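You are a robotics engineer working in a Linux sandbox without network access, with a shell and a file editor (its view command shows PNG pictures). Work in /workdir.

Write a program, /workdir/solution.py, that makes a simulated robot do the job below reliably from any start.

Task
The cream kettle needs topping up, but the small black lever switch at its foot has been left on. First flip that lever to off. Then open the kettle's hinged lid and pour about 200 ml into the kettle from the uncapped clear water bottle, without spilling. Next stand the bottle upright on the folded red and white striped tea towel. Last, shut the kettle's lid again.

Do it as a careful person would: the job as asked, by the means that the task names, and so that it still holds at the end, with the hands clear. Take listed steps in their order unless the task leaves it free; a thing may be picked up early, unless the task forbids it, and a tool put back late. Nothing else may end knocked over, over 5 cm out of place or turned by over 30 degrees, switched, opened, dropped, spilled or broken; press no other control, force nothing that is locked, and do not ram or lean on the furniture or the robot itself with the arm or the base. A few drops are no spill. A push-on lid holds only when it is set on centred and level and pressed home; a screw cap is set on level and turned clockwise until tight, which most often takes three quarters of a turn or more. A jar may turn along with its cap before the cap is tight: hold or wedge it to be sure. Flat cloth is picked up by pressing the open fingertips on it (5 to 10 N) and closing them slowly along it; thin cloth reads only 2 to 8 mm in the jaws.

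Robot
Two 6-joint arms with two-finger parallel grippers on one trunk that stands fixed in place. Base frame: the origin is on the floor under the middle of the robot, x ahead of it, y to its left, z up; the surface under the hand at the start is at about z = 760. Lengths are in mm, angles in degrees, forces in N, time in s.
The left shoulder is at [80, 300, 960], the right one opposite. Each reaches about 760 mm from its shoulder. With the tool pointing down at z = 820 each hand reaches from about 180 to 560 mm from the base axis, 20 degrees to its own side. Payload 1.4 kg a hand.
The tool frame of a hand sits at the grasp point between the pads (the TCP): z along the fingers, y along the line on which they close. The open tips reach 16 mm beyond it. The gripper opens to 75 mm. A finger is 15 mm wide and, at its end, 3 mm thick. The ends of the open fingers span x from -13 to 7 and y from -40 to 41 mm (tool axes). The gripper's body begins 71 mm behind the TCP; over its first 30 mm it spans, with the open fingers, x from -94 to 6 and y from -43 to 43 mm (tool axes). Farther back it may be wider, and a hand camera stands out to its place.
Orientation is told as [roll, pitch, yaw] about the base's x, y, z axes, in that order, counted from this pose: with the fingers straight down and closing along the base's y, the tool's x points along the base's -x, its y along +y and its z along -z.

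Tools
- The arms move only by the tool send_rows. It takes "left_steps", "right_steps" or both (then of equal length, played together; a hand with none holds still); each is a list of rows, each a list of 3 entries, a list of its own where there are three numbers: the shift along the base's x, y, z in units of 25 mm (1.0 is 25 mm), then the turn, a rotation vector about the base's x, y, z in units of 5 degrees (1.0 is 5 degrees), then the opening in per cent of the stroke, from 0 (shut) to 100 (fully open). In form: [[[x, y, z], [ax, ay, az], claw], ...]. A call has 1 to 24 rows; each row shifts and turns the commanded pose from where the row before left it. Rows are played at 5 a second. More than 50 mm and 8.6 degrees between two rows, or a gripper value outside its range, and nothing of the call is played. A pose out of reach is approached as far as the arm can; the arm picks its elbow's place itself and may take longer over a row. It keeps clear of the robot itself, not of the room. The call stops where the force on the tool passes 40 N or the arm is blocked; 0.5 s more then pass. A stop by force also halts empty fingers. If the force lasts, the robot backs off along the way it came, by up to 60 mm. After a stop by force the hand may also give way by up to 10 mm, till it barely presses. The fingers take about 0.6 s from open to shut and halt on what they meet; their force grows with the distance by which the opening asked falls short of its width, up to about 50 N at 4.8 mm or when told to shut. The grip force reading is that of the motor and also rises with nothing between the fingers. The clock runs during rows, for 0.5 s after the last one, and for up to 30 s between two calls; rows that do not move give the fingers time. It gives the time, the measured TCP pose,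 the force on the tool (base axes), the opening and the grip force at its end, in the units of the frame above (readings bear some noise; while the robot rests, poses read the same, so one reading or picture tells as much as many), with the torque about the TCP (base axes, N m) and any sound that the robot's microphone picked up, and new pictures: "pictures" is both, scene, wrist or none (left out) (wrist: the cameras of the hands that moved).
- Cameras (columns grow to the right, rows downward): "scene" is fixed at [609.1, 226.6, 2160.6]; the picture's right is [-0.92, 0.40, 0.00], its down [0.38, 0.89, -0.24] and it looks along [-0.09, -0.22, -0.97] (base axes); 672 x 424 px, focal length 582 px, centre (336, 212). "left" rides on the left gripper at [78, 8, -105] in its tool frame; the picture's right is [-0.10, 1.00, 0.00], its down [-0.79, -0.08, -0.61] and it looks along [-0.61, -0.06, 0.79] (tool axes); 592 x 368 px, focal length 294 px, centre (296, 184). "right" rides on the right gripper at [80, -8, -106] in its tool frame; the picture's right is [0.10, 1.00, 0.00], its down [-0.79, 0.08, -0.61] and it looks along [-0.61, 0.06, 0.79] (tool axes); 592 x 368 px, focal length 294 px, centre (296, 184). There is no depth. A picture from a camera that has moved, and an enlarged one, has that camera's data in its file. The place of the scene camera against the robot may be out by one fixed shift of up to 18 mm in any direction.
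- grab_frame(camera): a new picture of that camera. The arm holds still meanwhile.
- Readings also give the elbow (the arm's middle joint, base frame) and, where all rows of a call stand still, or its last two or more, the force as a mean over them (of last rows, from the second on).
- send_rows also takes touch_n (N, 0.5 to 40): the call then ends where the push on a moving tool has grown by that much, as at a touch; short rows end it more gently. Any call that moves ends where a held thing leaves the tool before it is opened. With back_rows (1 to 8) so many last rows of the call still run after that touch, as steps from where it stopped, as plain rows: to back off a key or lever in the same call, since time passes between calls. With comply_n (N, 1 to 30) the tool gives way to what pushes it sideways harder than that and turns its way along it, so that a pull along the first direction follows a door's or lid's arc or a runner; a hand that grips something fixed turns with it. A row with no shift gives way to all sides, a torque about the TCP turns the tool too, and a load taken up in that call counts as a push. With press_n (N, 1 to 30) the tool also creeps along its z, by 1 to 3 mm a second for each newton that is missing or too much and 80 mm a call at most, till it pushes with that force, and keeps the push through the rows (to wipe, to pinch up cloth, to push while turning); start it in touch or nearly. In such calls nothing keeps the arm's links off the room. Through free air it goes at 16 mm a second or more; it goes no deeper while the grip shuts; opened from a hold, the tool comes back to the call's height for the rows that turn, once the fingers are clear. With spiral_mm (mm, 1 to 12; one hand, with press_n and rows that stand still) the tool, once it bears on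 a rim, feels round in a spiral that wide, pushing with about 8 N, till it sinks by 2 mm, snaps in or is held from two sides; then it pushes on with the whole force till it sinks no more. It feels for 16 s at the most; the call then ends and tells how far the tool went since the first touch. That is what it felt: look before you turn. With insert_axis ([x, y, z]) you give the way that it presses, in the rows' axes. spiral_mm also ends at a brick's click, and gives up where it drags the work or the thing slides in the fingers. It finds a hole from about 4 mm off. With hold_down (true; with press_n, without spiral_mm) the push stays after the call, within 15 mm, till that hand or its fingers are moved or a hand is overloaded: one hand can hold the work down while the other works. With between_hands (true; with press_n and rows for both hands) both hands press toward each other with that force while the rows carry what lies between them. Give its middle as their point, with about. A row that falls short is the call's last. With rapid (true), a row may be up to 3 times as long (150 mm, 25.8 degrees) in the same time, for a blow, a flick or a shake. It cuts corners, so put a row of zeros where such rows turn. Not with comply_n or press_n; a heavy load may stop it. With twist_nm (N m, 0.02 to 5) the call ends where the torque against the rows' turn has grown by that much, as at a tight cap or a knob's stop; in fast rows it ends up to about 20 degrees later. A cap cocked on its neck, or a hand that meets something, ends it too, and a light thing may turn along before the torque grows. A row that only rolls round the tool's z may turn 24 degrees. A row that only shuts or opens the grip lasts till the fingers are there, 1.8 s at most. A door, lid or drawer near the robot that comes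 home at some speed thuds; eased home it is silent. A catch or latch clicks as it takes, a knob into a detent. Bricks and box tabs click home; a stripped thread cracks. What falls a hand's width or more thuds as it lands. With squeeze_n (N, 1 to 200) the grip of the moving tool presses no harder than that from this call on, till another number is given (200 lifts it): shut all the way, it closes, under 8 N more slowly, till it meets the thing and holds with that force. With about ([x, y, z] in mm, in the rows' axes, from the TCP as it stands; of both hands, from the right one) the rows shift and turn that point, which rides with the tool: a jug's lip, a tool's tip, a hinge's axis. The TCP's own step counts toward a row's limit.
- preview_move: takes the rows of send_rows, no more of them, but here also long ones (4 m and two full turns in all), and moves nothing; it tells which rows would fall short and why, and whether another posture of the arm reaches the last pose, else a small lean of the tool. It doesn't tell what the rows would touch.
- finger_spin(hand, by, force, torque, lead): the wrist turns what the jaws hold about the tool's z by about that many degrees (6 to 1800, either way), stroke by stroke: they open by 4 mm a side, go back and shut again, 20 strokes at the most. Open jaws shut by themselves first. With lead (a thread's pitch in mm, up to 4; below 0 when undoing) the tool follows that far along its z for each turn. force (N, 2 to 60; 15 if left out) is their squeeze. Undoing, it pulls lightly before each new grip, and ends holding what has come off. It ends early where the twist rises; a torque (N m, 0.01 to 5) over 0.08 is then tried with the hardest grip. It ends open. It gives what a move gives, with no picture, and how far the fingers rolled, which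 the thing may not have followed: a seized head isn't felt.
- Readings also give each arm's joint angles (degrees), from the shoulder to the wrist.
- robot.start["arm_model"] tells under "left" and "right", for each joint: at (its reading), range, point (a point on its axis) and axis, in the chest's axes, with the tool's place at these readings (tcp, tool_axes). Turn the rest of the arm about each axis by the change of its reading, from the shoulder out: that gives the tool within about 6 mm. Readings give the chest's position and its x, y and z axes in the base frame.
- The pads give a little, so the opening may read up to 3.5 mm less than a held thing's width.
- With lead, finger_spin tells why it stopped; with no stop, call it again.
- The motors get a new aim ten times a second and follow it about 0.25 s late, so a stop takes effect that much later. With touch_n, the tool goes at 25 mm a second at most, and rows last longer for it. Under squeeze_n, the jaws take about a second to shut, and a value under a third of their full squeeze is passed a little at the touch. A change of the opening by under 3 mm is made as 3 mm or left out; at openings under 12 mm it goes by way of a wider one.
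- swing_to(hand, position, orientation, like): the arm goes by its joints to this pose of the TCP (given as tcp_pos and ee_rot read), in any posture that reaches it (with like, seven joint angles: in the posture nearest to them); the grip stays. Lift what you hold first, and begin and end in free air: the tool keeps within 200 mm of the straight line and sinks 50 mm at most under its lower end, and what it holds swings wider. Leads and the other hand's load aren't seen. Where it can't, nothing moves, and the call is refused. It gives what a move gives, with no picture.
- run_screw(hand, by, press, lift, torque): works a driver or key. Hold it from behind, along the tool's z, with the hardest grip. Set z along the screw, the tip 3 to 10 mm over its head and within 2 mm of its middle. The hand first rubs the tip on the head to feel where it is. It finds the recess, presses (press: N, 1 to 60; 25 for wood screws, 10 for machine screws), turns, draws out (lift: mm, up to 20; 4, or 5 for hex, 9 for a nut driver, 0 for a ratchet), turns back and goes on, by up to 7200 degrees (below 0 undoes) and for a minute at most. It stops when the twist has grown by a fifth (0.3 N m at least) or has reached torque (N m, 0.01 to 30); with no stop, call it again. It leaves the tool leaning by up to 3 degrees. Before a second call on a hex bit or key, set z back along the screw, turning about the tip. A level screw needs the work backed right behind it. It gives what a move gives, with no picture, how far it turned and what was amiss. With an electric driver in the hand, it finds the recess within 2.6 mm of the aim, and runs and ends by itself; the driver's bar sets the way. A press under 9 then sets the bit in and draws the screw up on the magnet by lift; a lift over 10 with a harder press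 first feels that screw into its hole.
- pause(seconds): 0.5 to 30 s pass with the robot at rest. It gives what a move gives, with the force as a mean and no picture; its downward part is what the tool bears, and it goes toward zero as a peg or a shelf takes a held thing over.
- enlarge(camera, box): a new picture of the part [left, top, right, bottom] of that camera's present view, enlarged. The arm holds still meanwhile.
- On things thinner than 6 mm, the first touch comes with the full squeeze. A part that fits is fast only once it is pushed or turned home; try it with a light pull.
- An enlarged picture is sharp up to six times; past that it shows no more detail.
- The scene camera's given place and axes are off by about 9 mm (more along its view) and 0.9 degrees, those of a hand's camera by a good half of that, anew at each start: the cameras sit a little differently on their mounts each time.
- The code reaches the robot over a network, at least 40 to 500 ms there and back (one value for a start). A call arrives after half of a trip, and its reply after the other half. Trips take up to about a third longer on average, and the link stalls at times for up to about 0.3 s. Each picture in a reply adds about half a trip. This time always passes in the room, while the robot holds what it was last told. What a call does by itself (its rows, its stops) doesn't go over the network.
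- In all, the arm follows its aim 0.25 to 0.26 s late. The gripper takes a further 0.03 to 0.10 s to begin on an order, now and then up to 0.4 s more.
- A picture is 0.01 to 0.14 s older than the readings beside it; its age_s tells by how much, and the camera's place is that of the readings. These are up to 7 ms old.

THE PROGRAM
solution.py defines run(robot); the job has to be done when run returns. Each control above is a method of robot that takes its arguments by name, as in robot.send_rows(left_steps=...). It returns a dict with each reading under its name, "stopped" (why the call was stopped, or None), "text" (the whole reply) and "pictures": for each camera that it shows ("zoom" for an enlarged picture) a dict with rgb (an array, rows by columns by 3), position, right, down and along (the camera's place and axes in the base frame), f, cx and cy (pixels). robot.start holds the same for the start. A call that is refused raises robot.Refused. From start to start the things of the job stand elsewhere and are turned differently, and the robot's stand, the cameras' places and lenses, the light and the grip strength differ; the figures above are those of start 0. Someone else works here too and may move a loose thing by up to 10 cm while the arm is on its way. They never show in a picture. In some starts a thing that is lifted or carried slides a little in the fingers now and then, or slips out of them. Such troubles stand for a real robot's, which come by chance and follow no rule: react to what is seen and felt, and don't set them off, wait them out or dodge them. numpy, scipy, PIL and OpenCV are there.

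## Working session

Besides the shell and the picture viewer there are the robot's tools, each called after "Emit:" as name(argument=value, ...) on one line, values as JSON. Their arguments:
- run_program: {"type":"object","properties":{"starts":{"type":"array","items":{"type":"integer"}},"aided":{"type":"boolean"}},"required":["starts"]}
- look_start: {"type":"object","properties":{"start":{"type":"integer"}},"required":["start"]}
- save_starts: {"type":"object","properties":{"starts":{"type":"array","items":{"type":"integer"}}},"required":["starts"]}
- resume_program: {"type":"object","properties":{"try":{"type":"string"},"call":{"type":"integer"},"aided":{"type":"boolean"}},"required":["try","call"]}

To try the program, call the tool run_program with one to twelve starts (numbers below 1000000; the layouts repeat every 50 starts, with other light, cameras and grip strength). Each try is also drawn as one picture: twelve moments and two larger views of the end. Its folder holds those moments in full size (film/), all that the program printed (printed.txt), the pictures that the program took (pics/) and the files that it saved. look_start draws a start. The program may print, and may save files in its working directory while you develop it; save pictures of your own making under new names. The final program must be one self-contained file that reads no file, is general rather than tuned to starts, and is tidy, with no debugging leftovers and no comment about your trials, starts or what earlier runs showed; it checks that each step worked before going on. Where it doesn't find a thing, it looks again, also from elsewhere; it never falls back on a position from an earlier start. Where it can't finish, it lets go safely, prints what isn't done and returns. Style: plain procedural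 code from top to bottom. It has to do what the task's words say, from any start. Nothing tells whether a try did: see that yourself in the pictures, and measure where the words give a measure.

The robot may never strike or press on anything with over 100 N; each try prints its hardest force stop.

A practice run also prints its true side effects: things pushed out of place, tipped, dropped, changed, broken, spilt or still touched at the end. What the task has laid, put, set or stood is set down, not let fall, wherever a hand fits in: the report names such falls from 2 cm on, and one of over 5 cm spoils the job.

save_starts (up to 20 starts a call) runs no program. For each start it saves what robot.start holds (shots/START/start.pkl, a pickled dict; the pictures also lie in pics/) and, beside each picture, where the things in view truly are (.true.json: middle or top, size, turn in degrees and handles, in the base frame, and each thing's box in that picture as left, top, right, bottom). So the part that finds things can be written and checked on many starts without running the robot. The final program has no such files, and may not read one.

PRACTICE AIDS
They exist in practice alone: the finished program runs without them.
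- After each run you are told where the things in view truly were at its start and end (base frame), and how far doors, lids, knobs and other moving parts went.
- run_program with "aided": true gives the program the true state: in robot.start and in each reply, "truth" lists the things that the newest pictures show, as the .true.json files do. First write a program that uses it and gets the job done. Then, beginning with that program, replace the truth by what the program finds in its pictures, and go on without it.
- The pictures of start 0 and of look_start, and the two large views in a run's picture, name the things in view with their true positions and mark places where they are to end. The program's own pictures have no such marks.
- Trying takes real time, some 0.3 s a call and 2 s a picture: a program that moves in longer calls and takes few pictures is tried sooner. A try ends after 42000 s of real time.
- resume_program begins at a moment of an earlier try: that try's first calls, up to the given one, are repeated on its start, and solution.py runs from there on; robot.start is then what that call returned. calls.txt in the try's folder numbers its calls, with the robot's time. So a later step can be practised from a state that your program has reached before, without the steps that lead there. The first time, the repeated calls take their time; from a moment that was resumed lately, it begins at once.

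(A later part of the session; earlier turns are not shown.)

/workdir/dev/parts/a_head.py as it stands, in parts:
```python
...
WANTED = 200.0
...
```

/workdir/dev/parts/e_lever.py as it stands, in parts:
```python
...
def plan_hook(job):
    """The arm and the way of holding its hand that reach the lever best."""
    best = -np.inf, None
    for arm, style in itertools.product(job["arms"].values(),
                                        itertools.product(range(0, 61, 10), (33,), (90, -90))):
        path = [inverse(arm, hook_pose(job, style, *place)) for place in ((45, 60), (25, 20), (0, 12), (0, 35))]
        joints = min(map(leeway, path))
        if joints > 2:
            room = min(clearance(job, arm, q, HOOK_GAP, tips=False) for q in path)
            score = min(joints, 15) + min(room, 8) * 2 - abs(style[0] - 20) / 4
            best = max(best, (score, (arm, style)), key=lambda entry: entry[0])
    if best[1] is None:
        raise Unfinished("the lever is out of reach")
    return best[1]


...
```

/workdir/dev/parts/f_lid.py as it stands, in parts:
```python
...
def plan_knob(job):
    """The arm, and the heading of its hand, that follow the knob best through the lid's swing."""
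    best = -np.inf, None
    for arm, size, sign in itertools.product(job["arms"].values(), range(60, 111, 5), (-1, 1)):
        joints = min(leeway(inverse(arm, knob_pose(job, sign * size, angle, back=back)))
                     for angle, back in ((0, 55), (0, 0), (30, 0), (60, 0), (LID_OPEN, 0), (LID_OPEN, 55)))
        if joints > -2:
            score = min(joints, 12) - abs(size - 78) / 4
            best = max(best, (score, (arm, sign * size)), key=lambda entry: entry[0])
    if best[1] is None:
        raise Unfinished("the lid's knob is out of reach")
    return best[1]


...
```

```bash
            glide(job, arm, knob_pose(job, heading, 0), 15, push=NO_PUSH)
        leave_knob(job, arm, heading)
        sight_lid(job, arm, heading)
        if job["lid"] < (6 if job["clicked"] else 1):
            park(job, arm)
            return
    raise Unfinished("the lid does not latch")
''')

s=open('parts/g_carry.py').read()
a=s.index('def rate'); b=s.index('def bottle_now')
s=s[:a]+'''def rate(job, arm, hold, bottles, gap, floor=-np.inf):
    """How easily the bottle is held at these poses, by the joints' leeway and the room; 0 will not do."""
    path = []
    for bottle in bottles:
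        path.append(inverse(arm, holding(bottle, hold)))
        if leeway(path[-1]) < max(3, floor):
            return -1.0
    room = min(clearance(job, dict(arm, hold=hold), q, gap) for q in path)
    return min(min(map(leeway, path)), 1.5 * (room - 6), 20)


def best_side(job, arm, hold, foot):
    """The rating and heading of the best way to reach a bottle that stands at foot."""
    offsets = (0, 0), (0, 45), (BOTTLE_NEAR, 15)
    ratings = [(rate(job, arm, hold, [standing(foot, heading, *offset) for offset in offsets], STROKE), heading)
               for heading in range(-180, 180, 8)]
    return max(ratings, key=lambda entry: entry[0] - abs(wrapped(entry[1] - bearing(foot - arm["root"]))) / 30
               - 99 * (entry[0] <= 0))


def best_pour(job, arm, hold):
    """The rating of the best way to pour, and its heading, the bottle's spin and the lip's height."""
    best = -1.0, None
    spout = bearing(job["kettle"][1][:, 0])
    for high, spin, heading in itertools.product((35, 47, 60, 75), (90, 105, 75, 120, 60), range(70, 291, 11)):
        cost = (high - 35) / 5 + abs(spin - 90) / 10
        for way in ((spout + heading, spin, high), (spout + heading, -spin, high)):
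            if 20 - cost > best[0]:
                bottles = [pouring(job, way, tilt) for tilt in (93, 0, 75, 60, 45, 22)]
                rating = rate(dict(job, lid=LID_OPEN), arm, hold, bottles, 64, best[0] + cost)
                if rating > 0:
                    best = max(best, (max(rating - cost, rating / 20), way), key=lambda entry: entry[0])
    return best


def plan_bottle(job):
    """The arm, the grip and the way to pour that serve best to take, pour and set down."""
    best = 0.0, None
    for (pitch, height, cost), arm in itertools.product(GRIPS, job["arms"].values()):
        hold = grip_of(pitch, height)
        rating = min(best_side(job, arm, hold, job[name])[0] for name in ("bottle", "towel"))
        if max(rating - cost, rating / 20) > best[0]:
            ease, way = best_pour(job, arm, hold)
            rating = min(rating, ease + 5) if way else 0
            best = max(best, (max(rating - cost, rating / 20), (arm, hold, way)), key=lambda entry: entry[0])
    if best[1] is None:
        raise Unfinished("neither arm can take the bottle, pour from it and reach the towel")
    return best[1]


# ---------------------------------------------------------------- handling the bottle

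'''+s[b:]
s=s.replace('clearance(job, arm, q, arm["gap"], hold=arm["hold"])','clearance(job, arm, q, arm["gap"])')
s=s.replace('''    for inward, upward in sorted(itertools.product((0, 50, 100, 150, -50), (0, 60, 140)), key=lambda x: abs(x[0]) + x[1]):
''','''    detours = itertools.product((0, 50, 100, 150, -50), (0, 60, 140))
    for inward, upward in sorted(detours, key=lambda detour: abs(detour[0]) + detour[1]):
''').replace('''                return follow(job, arm, path[1:], 20)
''','''                follow(job, arm, path[1:], 20)
                return check_hold(job, arm)
''')
s+='''

def check_hold(job, arm):
    """Make sure that the bottle is still in the hand, and see where it sits there."""
    if arm["gap"] < 45:
        arm.update(hold=None, load=0.0)
        raise Slipped("the bottle slipped out of the hand")
    pose, shown = fit_bottle(look(job, arm), bottle_now(arm), [3, 1.5, 8, 0.3, 3, 0])
    if shown[1] > 0.2 and shown[2] > 0.15:
        arm["hold"] = chained(inverted(tool_now(arm)), pose)


def sight_bottle(job, arm, doubt):
    """Refresh the standing bottle's place from the hand before it. Returns whether it is where it was."""
    pose, shown = fit_bottle(look(job, arm), (job["bottle"], np.eye(3)), [doubt, doubt, 3, 0.5, 0.5, 0])
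    there = shown[1] > 0.3 and shown[2] > 0.1 and length(pose[0] - job["bottle"]) < 2 * doubt
    if there:
        job["bottle"] = pose[0]
    return there


def take_bottle(job, arm, hold):
    """Grip the bottle from the side and lift it. Returns whether it is in the hand."""
    heading = best_side(job, arm, hold, job["bottle"])[1]
    near = holding(standing(job["bottle"], heading, BOTTLE_NEAR, 15), hold)
    travel(job, arm, solved(arm, [near])[0])
    if all(sight_bottle(job, arm, doubt) and reach(job, arm, holding(standing(job["bottle"], heading, back), hold))
           for back, doubt in ((62, 12), (30, 5), (0, 4))):
        for _ in range(2):
            set_fingers(job, arm, 0, squeeze_n=20)
        if 50 < arm["gap"] < 66:
            arm.update(hold=hold, load=0.48)
            reach(job, arm, holding(standing(job["bottle"], heading, 0, 45), hold), 8, 4)
            if arm["gap"] > 45:
                return True
    arm.update(hold=None, load=0.0)
    set_fingers(job, arm, STROKE, squeeze_n=200)
    glide(job, arm, near)
    return False


def weigh(job, arm):
    """The load in grams, from how far the soft arm hangs below its command when rocked out of its friction."""
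    middle = inverse(arm, arm["aim"], WRIST_TO_TCP)
    rock = np.array([0, 0.8, 0.8, 0.8, 0, 0])
    ends, hang = (0, 1, -1, 1, -1, 1, -1, 1, 0), []
    for start, end in zip(ends, ends[1:]):
        shares = [*np.linspace(start, end, 7)[1:], end, end]
        send(job, arm, [forward(arm, middle + share * rock, WRIST_TO_TCP) for share in shares])
        hang.append(arm["aim"][0][2] - forward(arm, arm["read"], WRIST_TO_TCP)[0][2])
    q = arm["read"]
    per_gram = (forward(arm, q + give_to_load(arm, q, 0.1))[0][2] - forward(arm, q)[0][2]) / 100
    return np.mean(hang[1:-1]) / per_gram


def tip(job, arm, way, start, end, speed, load=None):
    tilts = np.linspace(start, end, 2 + int(abs(end - start) / 4))[1:]
    path = solved(arm, [holding(pouring(job, way, tilt), arm["hold"]) for tilt in tilts])
    return follow(job, arm, path, speed, load=load)


def pour(job, arm, way, tare):
    """Tilt the bottle as far as its shape asks for, weigh it, and add what is missing."""
    before = None
    for attempt in range(4):
        reach(job, arm, holding(pouring(job, way, 0), arm["hold"]), tolerance=3)
        mass = weigh(job, arm) - tare
        check_hold(job, arm)
        job["poured"] += 0 if before is None else before - mass
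        missing, water, before = WANTED - job["poured"], mass - BOTTLE_MASS, mass
        if missing < 18 or water < 30 or attempt == 3:
            break
        arm["sag"] = arm["sag"] + give_to_load(arm, arm["read"], arm["load"] - mass / 1000)
        arm["load"] = mass / 1000
        brink = np.interp(water, HELD_BACK, AT_TILT) - 4
        tilt = np.interp(water - missing - STILL_RUNNING, HELD_BACK, AT_TILT)
        if not tip(job, arm, way, 0, 55, 20):
            reach(job, arm, holding(pouring(job, way, 55), arm["hold"]), tolerance=3)
            if not tip(job, arm, way, 55, brink, 15):
                tip(job, arm, way, brink, tilt, 5.8 * 1.5 * (tilt - brink) / 22, (mass - missing) / 1000)
        tip(job, arm, way, np.degrees(np.arccos(bottle_now(arm)[1][2, 2])), 45, 45)
        tip(job, arm, way, 45, 0, 20)
    if abs(missing) > 40:
        print("About %.0f ml went into the kettle instead of %.0f." % (job["poured"], WANTED))


def fill_kettle(job):
    for _ in range(4):
        arm, hold, way = plan_bottle(job)
        ready = holding(pouring(job, way, 0), hold)
        travel(job, arm, solved(arm, [ready])[0])
        tare = weigh(job, arm)
        try:
            if take_bottle(job, arm, hold):
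                carry(job, arm, pouring(job, way, 0))
                pour(job, arm, way, tare)
                return
        except Slipped:
            set_fingers(job, arm, STROKE, squeeze_n=200)
        park(job, arm)
        find(job, "bottle")
    raise Unfinished("the bottle could not be taken")


def set_down(job, arm, foot):
    """Lower the bottle until the place bears it, let go and draw back."""
    heading = best_side(job, arm, arm["hold"], foot)[1]
    carry(job, arm, standing(foot, heading, 0, 40))
    reach(job, arm, holding(standing(foot, heading, 0, 10), arm["hold"]), tolerance=2.5)
    glide(job, arm, holding(standing(foot, heading, 0, -3), arm["hold"]), 4, push=NO_PUSH)
    glide(job, arm, holding(standing(foot, heading, 0, -3), arm["hold"]), 6, push=NO_PUSH, load=0.0)
    hold, job["bottle"] = arm["hold"], bottle_now(arm)[0]
    glide(job, arm, tool_now(arm), 6, push=NO_PUSH)
    arm["hold"] = None
    set_fingers(job, arm, STROKE, squeeze_n=200)
    for back, up in ((35, 3), (BOTTLE_NEAR, 15)):
        glide(job, arm, holding(standing(job["bottle"], heading, back, up), hold), 8)


def stand_bottle(job):
    arm = next(arm for arm in job["arms"].values() if arm["hold"] is not None)
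    hold = arm["hold"]
    for _ in range(3):
        if arm["hold"] is not None or take_bottle(job, arm, hold):
            find(job, "towel")
            set_down(job, arm, job["towel"])
        standing_there = sight_bottle(job, arm, 10)
        park(job, arm)
        if not standing_there:
            find(job, "bottle")
        find(job, "towel")
        if length((job["bottle"] - job["towel"])[:2]) < 40:
            return
    raise Unfinished("the bottle does not stand on the towel")
'''
open('parts/g_carry.py','w').write(s)
sub('parts/a_head.py','''    """The job cannot go on."""
''','''    """The job cannot go on."""


class Slipped(Unfinished):
    """The bottle has left the hand."""
''')
open('parts/h_run.py','w').write('''

# ---------------------------------------------------------------- the job

def new_job(robot):
    job = dict(robot=robot, arms={hand: new_arm(robot, hand) for hand in SIDES},
               kettle=None, bottle=None, towel=None, lid=0.0, poured=0.0, clicked=False)
    for arm in job["arms"].values():
        new_view(arm, robot.start["pictures"][arm["hand"]])
    return job


def let_go(job):
    """Stand the bottle down if it is held, open the fingers and draw the hands back."""
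    for arm in job["arms"].values():
        try:
            if arm["hold"] is not None:
                set_down(job, arm, job["bottle"])
            glide(job, arm, tool_now(arm), push=NO_PUSH)
            if arm["opening"] == 0:
                set_fingers(job, arm, min(arm["gap"] + 20, STROKE), squeeze_n=200)
                glide(job, arm, backed(tool_now(arm), 55))
            park(job, arm)
        except (Unfinished, job["robot"].Refused) as trouble:
            print("The %s hand is not clear: %s." % (arm["hand"], trouble))


def run(robot):
    job = new_job(robot)
    steps = [("find the kettle, the bottle and the towel", survey), ("flip the lever off", switch_off),
             ("open the lid", open_lid), ("pour the water", fill_kettle),
             ("stand the bottle on the towel", stand_bottle), ("shut the lid", shut_lid)]
    for index, (_, step) in enumerate(steps):
        try:
            step(job)
        except (Unfinished, robot.Refused) as trouble:
            print("Stopped: %s. Not done: %s." % (trouble, "; ".join(name for name, _ in steps[index:])))
            let_go(job)
            return
    print("Done; about %.0f ml were poured." % job["poured"])
''')
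EOF
cat > hook.py <<'EOF'


# ================= development hooks
import sys,time,pickle,traceback
np.set_printoptions(precision=1,suppress=True,linewidth=220)
_out=None
def P(*a): print(*a,file=_out,flush=True)
class Tap:
    def __init__(s,robot):
        s._r=robot; s.start=robot.start; s.Refused=robot.Refused; s.log=[('start',{},robot.start)]; s.truth={}; s.n=0; s.t=0; s._note(robot.start)
    def _note(s,r):
        s.t=r.get('t',s.t)
        for t in r.get('truth',[]):
            o=s.truth.get(t['name']); s.truth[t['name']]=t
            if o and 'centre' in t and length(np.subtract(o['centre'],t['centre']))>8 and t['name'] not in('kettle lid','kettle switch'): P('   MOVED',s.n,t['name'],o['centre'],t['centre'],t.get('tilt'))
    def __getattr__(s,name):
        f=getattr(s._r,name)
        def call(**kw):
            t0=time.time(); r=f(**kw); r['real']=time.time()-t0; s.n+=1; s._note(r)
            s.log.append((name,kw,r))
            odd=[l for l in r['text'].split('\n') if not l.startswith(('left_','right_','t:','chest','head')) and 'joints allow' not in l] if name not in('grab_frame','enlarge') else []
            if odd or r.get('stopped'): P('   !',s.n,name,r.get('stopped'),str(odd)[:200])
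            return r
        return call
def _tr(job,n,k): return job['robot'].truth.get(n,{}).get(k)
def _kerr(job):
    k=job['robot'].truth.get('kettle')
    if not k or job['kettle'] is None: return ''
    a=np.radians(k['yaw']); K=np.array(k['centre'])-31.4*np.array([np.cos(a),np.sin(a),0]); K[2]=760
    return f"Kerr {job['kettle'][0]-K} {wrapped(bearing(job['kettle'][1][:,0])-k['yaw']-180):.1f} tilt {k['tilt']}"
def _berr(job,p):
    b=job['robot'].truth.get('water bottle')
    return '' if not b or p is None else f"Berr {placed(p,[0,0,106.5])-b['centre']} tilt {np.degrees(np.arccos(min(1,p[1][2,2]))):.1f}/{b['tilt']}"
def _snap(job):
    j={k:v for k,v in job.items() if k!='robot'}
    j['arms']={h:{k:v for k,v in a.items() if k not in('views','brightest')} for h,a in job['arms'].items()}
    return pickle.dumps(j)
_snaps={}; _views=[]
def _wrap(name,show):
    f=globals()[name]
    def g(job,*a,**k):
        n0=job['robot'].n
        if name in STEPS: _snaps[name]=(n0,_snap(job))
        r=f(job,*a,**k)
        s=show(job,r,*a)
        if s is not None: P(f"{n0:3d}-{job['robot'].n:3d} {job['robot'].t:5.0f} {name}",s)
        return r
    globals()[name]=g
STEPS=('survey','switch_off','open_lid','fill_kettle','stand_bottle','shut_lid')
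for _n in STEPS: _wrap(_n,lambda job,r:'=====')
_wrap('study_kettle',lambda job,r,arm,*a:f"{arm['hand']} {len(arm['views'])} {_kerr(job)} off {arm['offsets']}")
_wrap('sight_kettle',lambda job,r,arm,*a:f"{arm['hand']} {arm['read'].round()} {_kerr(job)}")
_wrap('find',lambda job,r,name:f"{name} {job[name]} true {_tr(job,'water bottle' if name=='bottle' else 'folded tea towel','centre')}")
_wrap('plan_hook',lambda job,r:(r[0]['hand'],r[1]))
_wrap('plan_knob',lambda job,r:(r[0]['hand'],)+tuple(r[1:]))
_wrap('plan_bottle',lambda job,r:(r[0]['hand'],r[1][0],np.array(r[2])))
_wrap('lever_angle',lambda job,r,arm:(float(r),_tr(job,'kettle switch','now')))
_wrap('lid_angle',lambda job,r,arm:(float(r),_tr(job,'kettle lid','now')))
_wrap('grip_knob',lambda job,r,arm,*a:(bool(r),arm['gap']))
_wrap('knob_held_at',lambda job,r,arm:(np.array(r),arm['gap']))
_wrap('set_fingers',lambda job,r,arm,o:(arm['gap'],job['robot'].log[-1][2][arm['hand']+'_finger_force']) if o==0 else None)
_wrap('reach',lambda job,r,arm,pose,*a:None if r else f"MISS {tool_now(arm)[0]-pose[0]}")
_wrap('sight_bottle',lambda job,r,arm,d:f"{r} {_berr(job,(job['bottle'],np.eye(3)))}")
_wrap('check_hold',lambda job,r,arm:f"{arm['hold'][0]} {np.degrees(arm['hold'][1][:,2])} {_berr(job,bottle_now(arm))} gap {arm['gap']}")
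_wrap('weigh',lambda job,r,arm:round(r))
_wrap('tip',lambda job,r,arm,way,a,b,*x:f"{a:.1f}->{b:.1f} is {np.degrees(np.arccos(bottle_now(arm)[1][2,2])):.1f} lip {within(job['kettle'],placed(bottle_now(arm),rz(-way[1])@LIP))} {r} real {job['robot'].log[-1][2]['real']:.0f}")
_wrap('set_down',lambda job,r,arm,foot:f"{job['bottle']} foot {foot}")
_nv=new_view
def new_view(arm,picture):
    v=_nv(arm,picture)
    if _job: _views.append((_job[0]['robot'].n,arm['hand'],dict(rgb=picture['rgb'],f=picture['f'],cx=picture['cx'],cy=picture['cy']),_snap(_job[0]),dict(_job[0]['robot'].truth)))
    return v
_job=[]; _nj=new_job
def new_job(robot):
    if RESUME:
        job=pickle.loads(pickle.load(open(f'/workdir/runs/{RESUME[0]}/snaps.pkl','rb'))[RESUME[1]][1]); job['robot']=robot
        for a in job['arms'].values(): a.update(views=[],brightest=0)
        for n in STEPS[:STEPS.index(RESUME[1])]: globals()[n]=lambda job:None
    else: job=_nj(robot)
    for n in SKIP: globals()[n]=lambda job:None
    _job[:]=[job]; return job
_run=run
def run(robot):
    global _out
    _out=open('out.txt','w'); tap=Tap(robot); t=time.time()
    try: _run(tap)
    except Exception: P(traceback.format_exc()); print(traceback.format_exc()[-500:])
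    P('calls',tap.n,'real',round(time.time()-t),'cpu',round(time.process_time()))
    pickle.dump([(n,k,{a:b for a,b in r.items() if a!='pictures'}) for n,k,r in tap.log],open('log.pkl','wb'))
    pickle.dump(_snaps,open('snaps.pkl','wb')); pickle.dump(_views,open('views.pkl','wb'))
RESUME=None; SKIP=()
EOF
cat > build.py <<'EOF'
"""build.py final | build.py dev ['extra code']"""
import sys,glob
s=''.join(open(f).read() for f in sorted(glob.glob('/workdir/dev/parts/*.py')))
if sys.argv[1]!='final': s+=open('/workdir/dev/hook.py').read()+'\n'.join(sys.argv[2:])+'\n'
compile(s,'solution.py','exec'); open('/workdir/solution.py','w').write(s); print(len(s.split('\n')),'lines')
EOF
python3 build.py dev 'AT_TILT=[62]*14; WANTED=19.0' ; time python3 - <<'EOF'
import sys; sys.path.insert(0,'/workdir/dev')
from dv import *
LY=pickle.load(open('layouts.pkl','rb'))
base=pickle.load(open('/workdir/runs/011_start0/cal.pkl','rb'))
for a in base['arms'].values():
    a['tcp']=WRIST_TO_TCP; a['hold']=None; a['resting']=arm_points(a,PARKED+[12*a['side'],0,0,0,0,0],75)
for s,K,hd,B,Tw,T in LY:
    if s not in (0,1,3,9,12,17,32,37,41,43,47): continue
    job=dict(base,kettle=(K,rz(hd)),bottle=B,towel=np.r_[Tw[:2],777],lid=0.)
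    o=[s]
    for f in (plan_hook,plan_knob,plan_bottle):
        try: r=f(job); o.append((r[0]['hand'],r[-1]))
        except Unfinished as e: o.append(str(e)[:20])
    t=time.time()
    o+=[len(viewpoints(dict(job,bottle=None),a,K+110*UP,330,750)) for a in job['arms'].values()]+[len(viewpoints(job,a,K+110*UP,250,520)) for a in job['arms'].values()]
    print(o,round(time.time()-t,1))
EOF
```

```text
1548 lines
[0, ('right', (20, 33, 90)), ('right', -80), ('right', (np.float64(292.0), 90, 75)), 111, 109, 41, 116] 0.5
[1, ('right', (20, 33, 90)), ('right', -80), ('right', (np.float64(303.0), 60, 60)), 110, 100, 57, 131] 0.5
[3, ('left', (20, 33, 90)), ('left', -85), 'neither arm can take', 28, 52, 91, 4] 0.3
[9, ('right', (20, 33, 90)), ('right', -80), ('right', (np.float64(303.0), 60, 60)), 102, 78, 58, 118] 0.4
[12, ('right', (20, 33, 90)), ('right', -80), ('left', (np.float64(281.0), 90, 75)), 109, 106, 97, 98] 0.5
[17, ('right', (20, 33, 90)), "the lid's knob is ou", ('left', (np.float64(403.0), -90, 75)), 91, 110, 74, 78] 0.5
[32, ('right', (30, 33, 90)), "the lid's knob is ou", ('left', (np.float64(414.0), -90, 75)), 116, 115, 46, 74] 0.5
[37, ('right', (20, 33, 90)), ('right', -80), ('right', (np.float64(303.0), 60, 60)), 100, 86, 64, 125] 0.5
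[41, ('right', (20, 33, 90)), ('right', -80), ('left', (np.float64(259.0), 75, 75)), 102, 78, 51, 116] 0.5
[43, ('left', (20, 33, 90)), ('left', -80), ('right', (np.float64(303.0), 60, 60)), 94, 93, 88, 119] 0.5
[47, ('right', (20, 33, 90)), ('right', -80), ('right', (np.float64(303.0), 60, 60)), 110, 100, 34, 118] 0.5
real	0m26.009s
user	0m25.720s
sys	0m0.084s
```

```bash
cd /workdir/dev; python3 - <<'EOF'
def sub(path, old, new):
    s=open(path).read(); assert s.count(old)==1,(path,old,s.count(old)); open(path,'w').write(s.replace(old,new))
sub('parts/e_lever.py','score = min(joints, 15) + min(room, 8) * 2','score = min(joints, 15) + joints / 20 + min(room, 8) * 2')
sub('parts/f_lid.py','score = min(joints, 12) - abs','score = min(joints, 12) + joints / 20 - abs')
EOF
cat > dry.txt <<'EOF'
AT_TILT=[60]*14; WANTED=19.0
EOF
python3 build.py dev "$(cat dry.txt)"
```

```text
1548 lines
```

Emit:
run_program(starts=[1,12], aided=true)

```text
start 1: the program ran to its end; ended at 12 s after 7 calls; force stops 0; side effects: none; picture: runs/022_start1/film.png
truly, at the start (base frame, mm): kettle switch middle [554.0, -165.0, 789.0], turned to 14.0 degrees (shut 0.0, open 14.0); kettle lid middle [651.0, -113.0, 975.0], turned to -0.0 degrees (shut 0.0, open 82.0); water bottle middle [401.0, 95.0, 866.0], turned -129.0 degrees; kettle middle [650.0, -141.0, 874.0], turned -90.0 degrees; folded tea towel middle [386.0, -161.0, 768.0], turned 0.0 degrees; lid middle [400.0, -350.0, 766.0], turned -90.0 degrees; dial middle [480.0, -450.0, 808.0], turned to 0.0 degrees (shut 0.0, open 355.0); teaspoon middle [540.0, -220.0, 767.0], turned -78.0 degrees; kitchen timer middle [480.0, -450.0, 777.0], turned -90.0 degrees; coffee jar middle [350.0, -500.0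, 841.0], turned -90.0 degrees; sponge middle [590.0, -510.0, 776.0]; kettle base middle [650.0, -110.0, 771.0], turned -90.0 degrees; table ironing board middle [715.0, 250.0, 768.0], turned -90.0 degrees; creased handkerchief middle [718.0, 247.0, 777.0], its own corners [[576.0, 385.0, 778.0], [578.0, 126.0, 780.0], [843.0, 120.0, 777.0], [841.0, 379.0, 781.0]], 100% lying open; mobile phone middle [575.0, 575.0, 765.0], turned 76.0 degrees; spray bottle trigger middle [714.0, -474.0, 985.0], turned to -0.0 degrees (shut 0.0, open 20.0)
truly, at the end (base frame, mm): kettle switch middle [554.0, -165.0, 789.0], turned to 14.0 degrees (shut 0.0, open 14.0); kettle lid middle [651.0, -113.0, 975.0], turned to -0.0 degrees (shut 0.0, open 82.0); water bottle middle [401.0, 95.0, 866.0], turned -129.0 degrees; kettle middle [650.0, -141.0, 874.0], turned -90.0 degrees; folded tea towel middle [386.0, -161.0, 768.0], turned 0.0 degrees; lid middle [350.0, -500.0, 913.0], turned -90.0 degrees; coffee jar middle [350.0, -500.0, 841.0], turned -90.0 degrees; lid middle [400.0, -350.0, 766.0], turned -90.0 degrees; dial middle [480.0, -450.0, 808.0], turned to 0.0 degrees (shut 0.0, open 355.0); kitchen timer middle [480.0, -450.0, 777.0], turned -90.0 degrees; teaspoon middle [540.0, -220.0, 767.0], turned -78.0 degrees
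truly, parts that move: kettle switch turns from 0 (shut) to 14 (open) degrees: 14 at the start, 14 to 14 on the way, 14 at the end; kettle lid turns from 0 (shut) to 82 (open) degrees: -0 at the start, -0 to -0 on the way, -0 at the end; dial turns from 0 (shut) to 355 (open) degrees: 0 at the start, 0 to 0 on the way, 0 at the end; spray bottle trigger turns from 0 (shut) to 20 (open) degrees: -0 at the start, -0 to -0 on the way, -0 at the end
Stopped: the right arm cannot rise. Not done: find the kettle, the bottle and the towel; flip the lever off; open the lid; pour the water; stand the bottle on the towel; shut the lid.

start 12: the program ran to its end; ended at 643 s after 285 calls; force stops 0; side effects: none; picture: runs/022_start12/film.png
truly, at the start (base frame, mm): kettle switch middle [554.0, -65.0, 789.0], turned to 14.0 degrees (shut 0.0, open 14.0); kettle lid middle [651.0, -13.0, 975.0], turned to -0.0 degrees (shut 0.0, open 82.0); water bottle middle [500.0, 289.0, 866.0], turned 24.0 degrees; kettle middle [650.0, -41.0, 874.0], turned -90.0 degrees; folded tea towel middle [371.0, -29.0, 768.0], turned 20.0 degrees; lid middle [350.0, -400.0, 913.0], turned -90.0 degrees; coffee jar middle [350.0, -400.0, 841.0], turned -90.0 degrees; dial middle [480.0, -350.0, 808.0], turned to 0.0 degrees (shut 0.0, open 355.0); lid middle [400.0, -250.0, 766.0], turned -90.0 degrees; kitchen timer middle [480.0, -350.0, 777.0], turned -90.0 degrees; teaspoon middle [540.0, -120.0, 767.0], turned -78.0 degrees; sponge middle [590.0, -410.0, 776.0]; spray bottle trigger middle [714.0, -374.0, 985.0], turned to -0.0 degrees (shut 0.0, open 20.0); spray bottle middle [720.0, -410.0, 895.0], turned -80.0 degrees; kettle base middle [650.0, -10.0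, 771.0], turned -90.0 degrees; creased handkerchief middle [718.0, 347.0, 777.0], its own corners [[576.0, 485.0, 778.0], [578.0, 226.0, 780.0], [843.0, 220.0, 777.0], [841.0, 479.0, 781.0]], 100% lying open
truly, at the end (base frame, mm): kettle switch middle [557.0, -62.0, 798.0], turned to 0.0 degrees (shut 0.0, open 14.0); kettle lid middle [655.0, -11.0, 978.0], turned to 2.9 degrees (shut 0.0, open 82.0); water bottle middle [500.0, 289.0, 866.0], turned 24.0 degrees; kettle middle [654.0, -38.0, 874.0], turned -91.0 degrees; folded tea towel middle [371.0, -29.0, 768.0], turned 20.0 degrees; lid middle [350.0, -400.0, 913.0], turned -90.0 degrees; coffee jar middle [350.0, -400.0, 841.0], turned -90.0 degrees; dial middle [480.0, -350.0, 808.0], turned to 0.0 degrees (shut 0.0, open 355.0); lid middle [400.0, -250.0, 766.0], turned -90.0 degrees; kitchen timer middle [480.0, -350.0, 777.0], turned -90.0 degrees; sponge middle [590.0, -410.0, 776.0]
truly, parts that move: kettle switch turns from 0 (shut) to 14 (open) degrees: 14 at the start, -0 to 14 on the way, 0 at the end; kettle lid turns from 0 (shut) to 82 (open) degrees: -0 at the start, -0 to 82 on the way, 2.9 at the end; dial turns from 0 (shut) to 355 (open) degrees: 0 at the start, 0 to 0 on the way, 0 at the end; spray bottle trigger turns from 0 (shut) to 20 (open) degrees: -0 at the start, -0 to -0 on the way, -0 at the end; desk fan vanes turns from 0 (shut) to 180 (open) degrees: 0 at the start, 0 to 0 on the way, 0 at the end; desk fan speed dial turns from 0 (shut) to 120 (open) degrees: 0 at the start, 0 to 0 on the way, 0 at the end
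Stopped: the lid does not stay open. Not done: open the lid; pour the water; stand the bottle on the towel; shut the lid.
```

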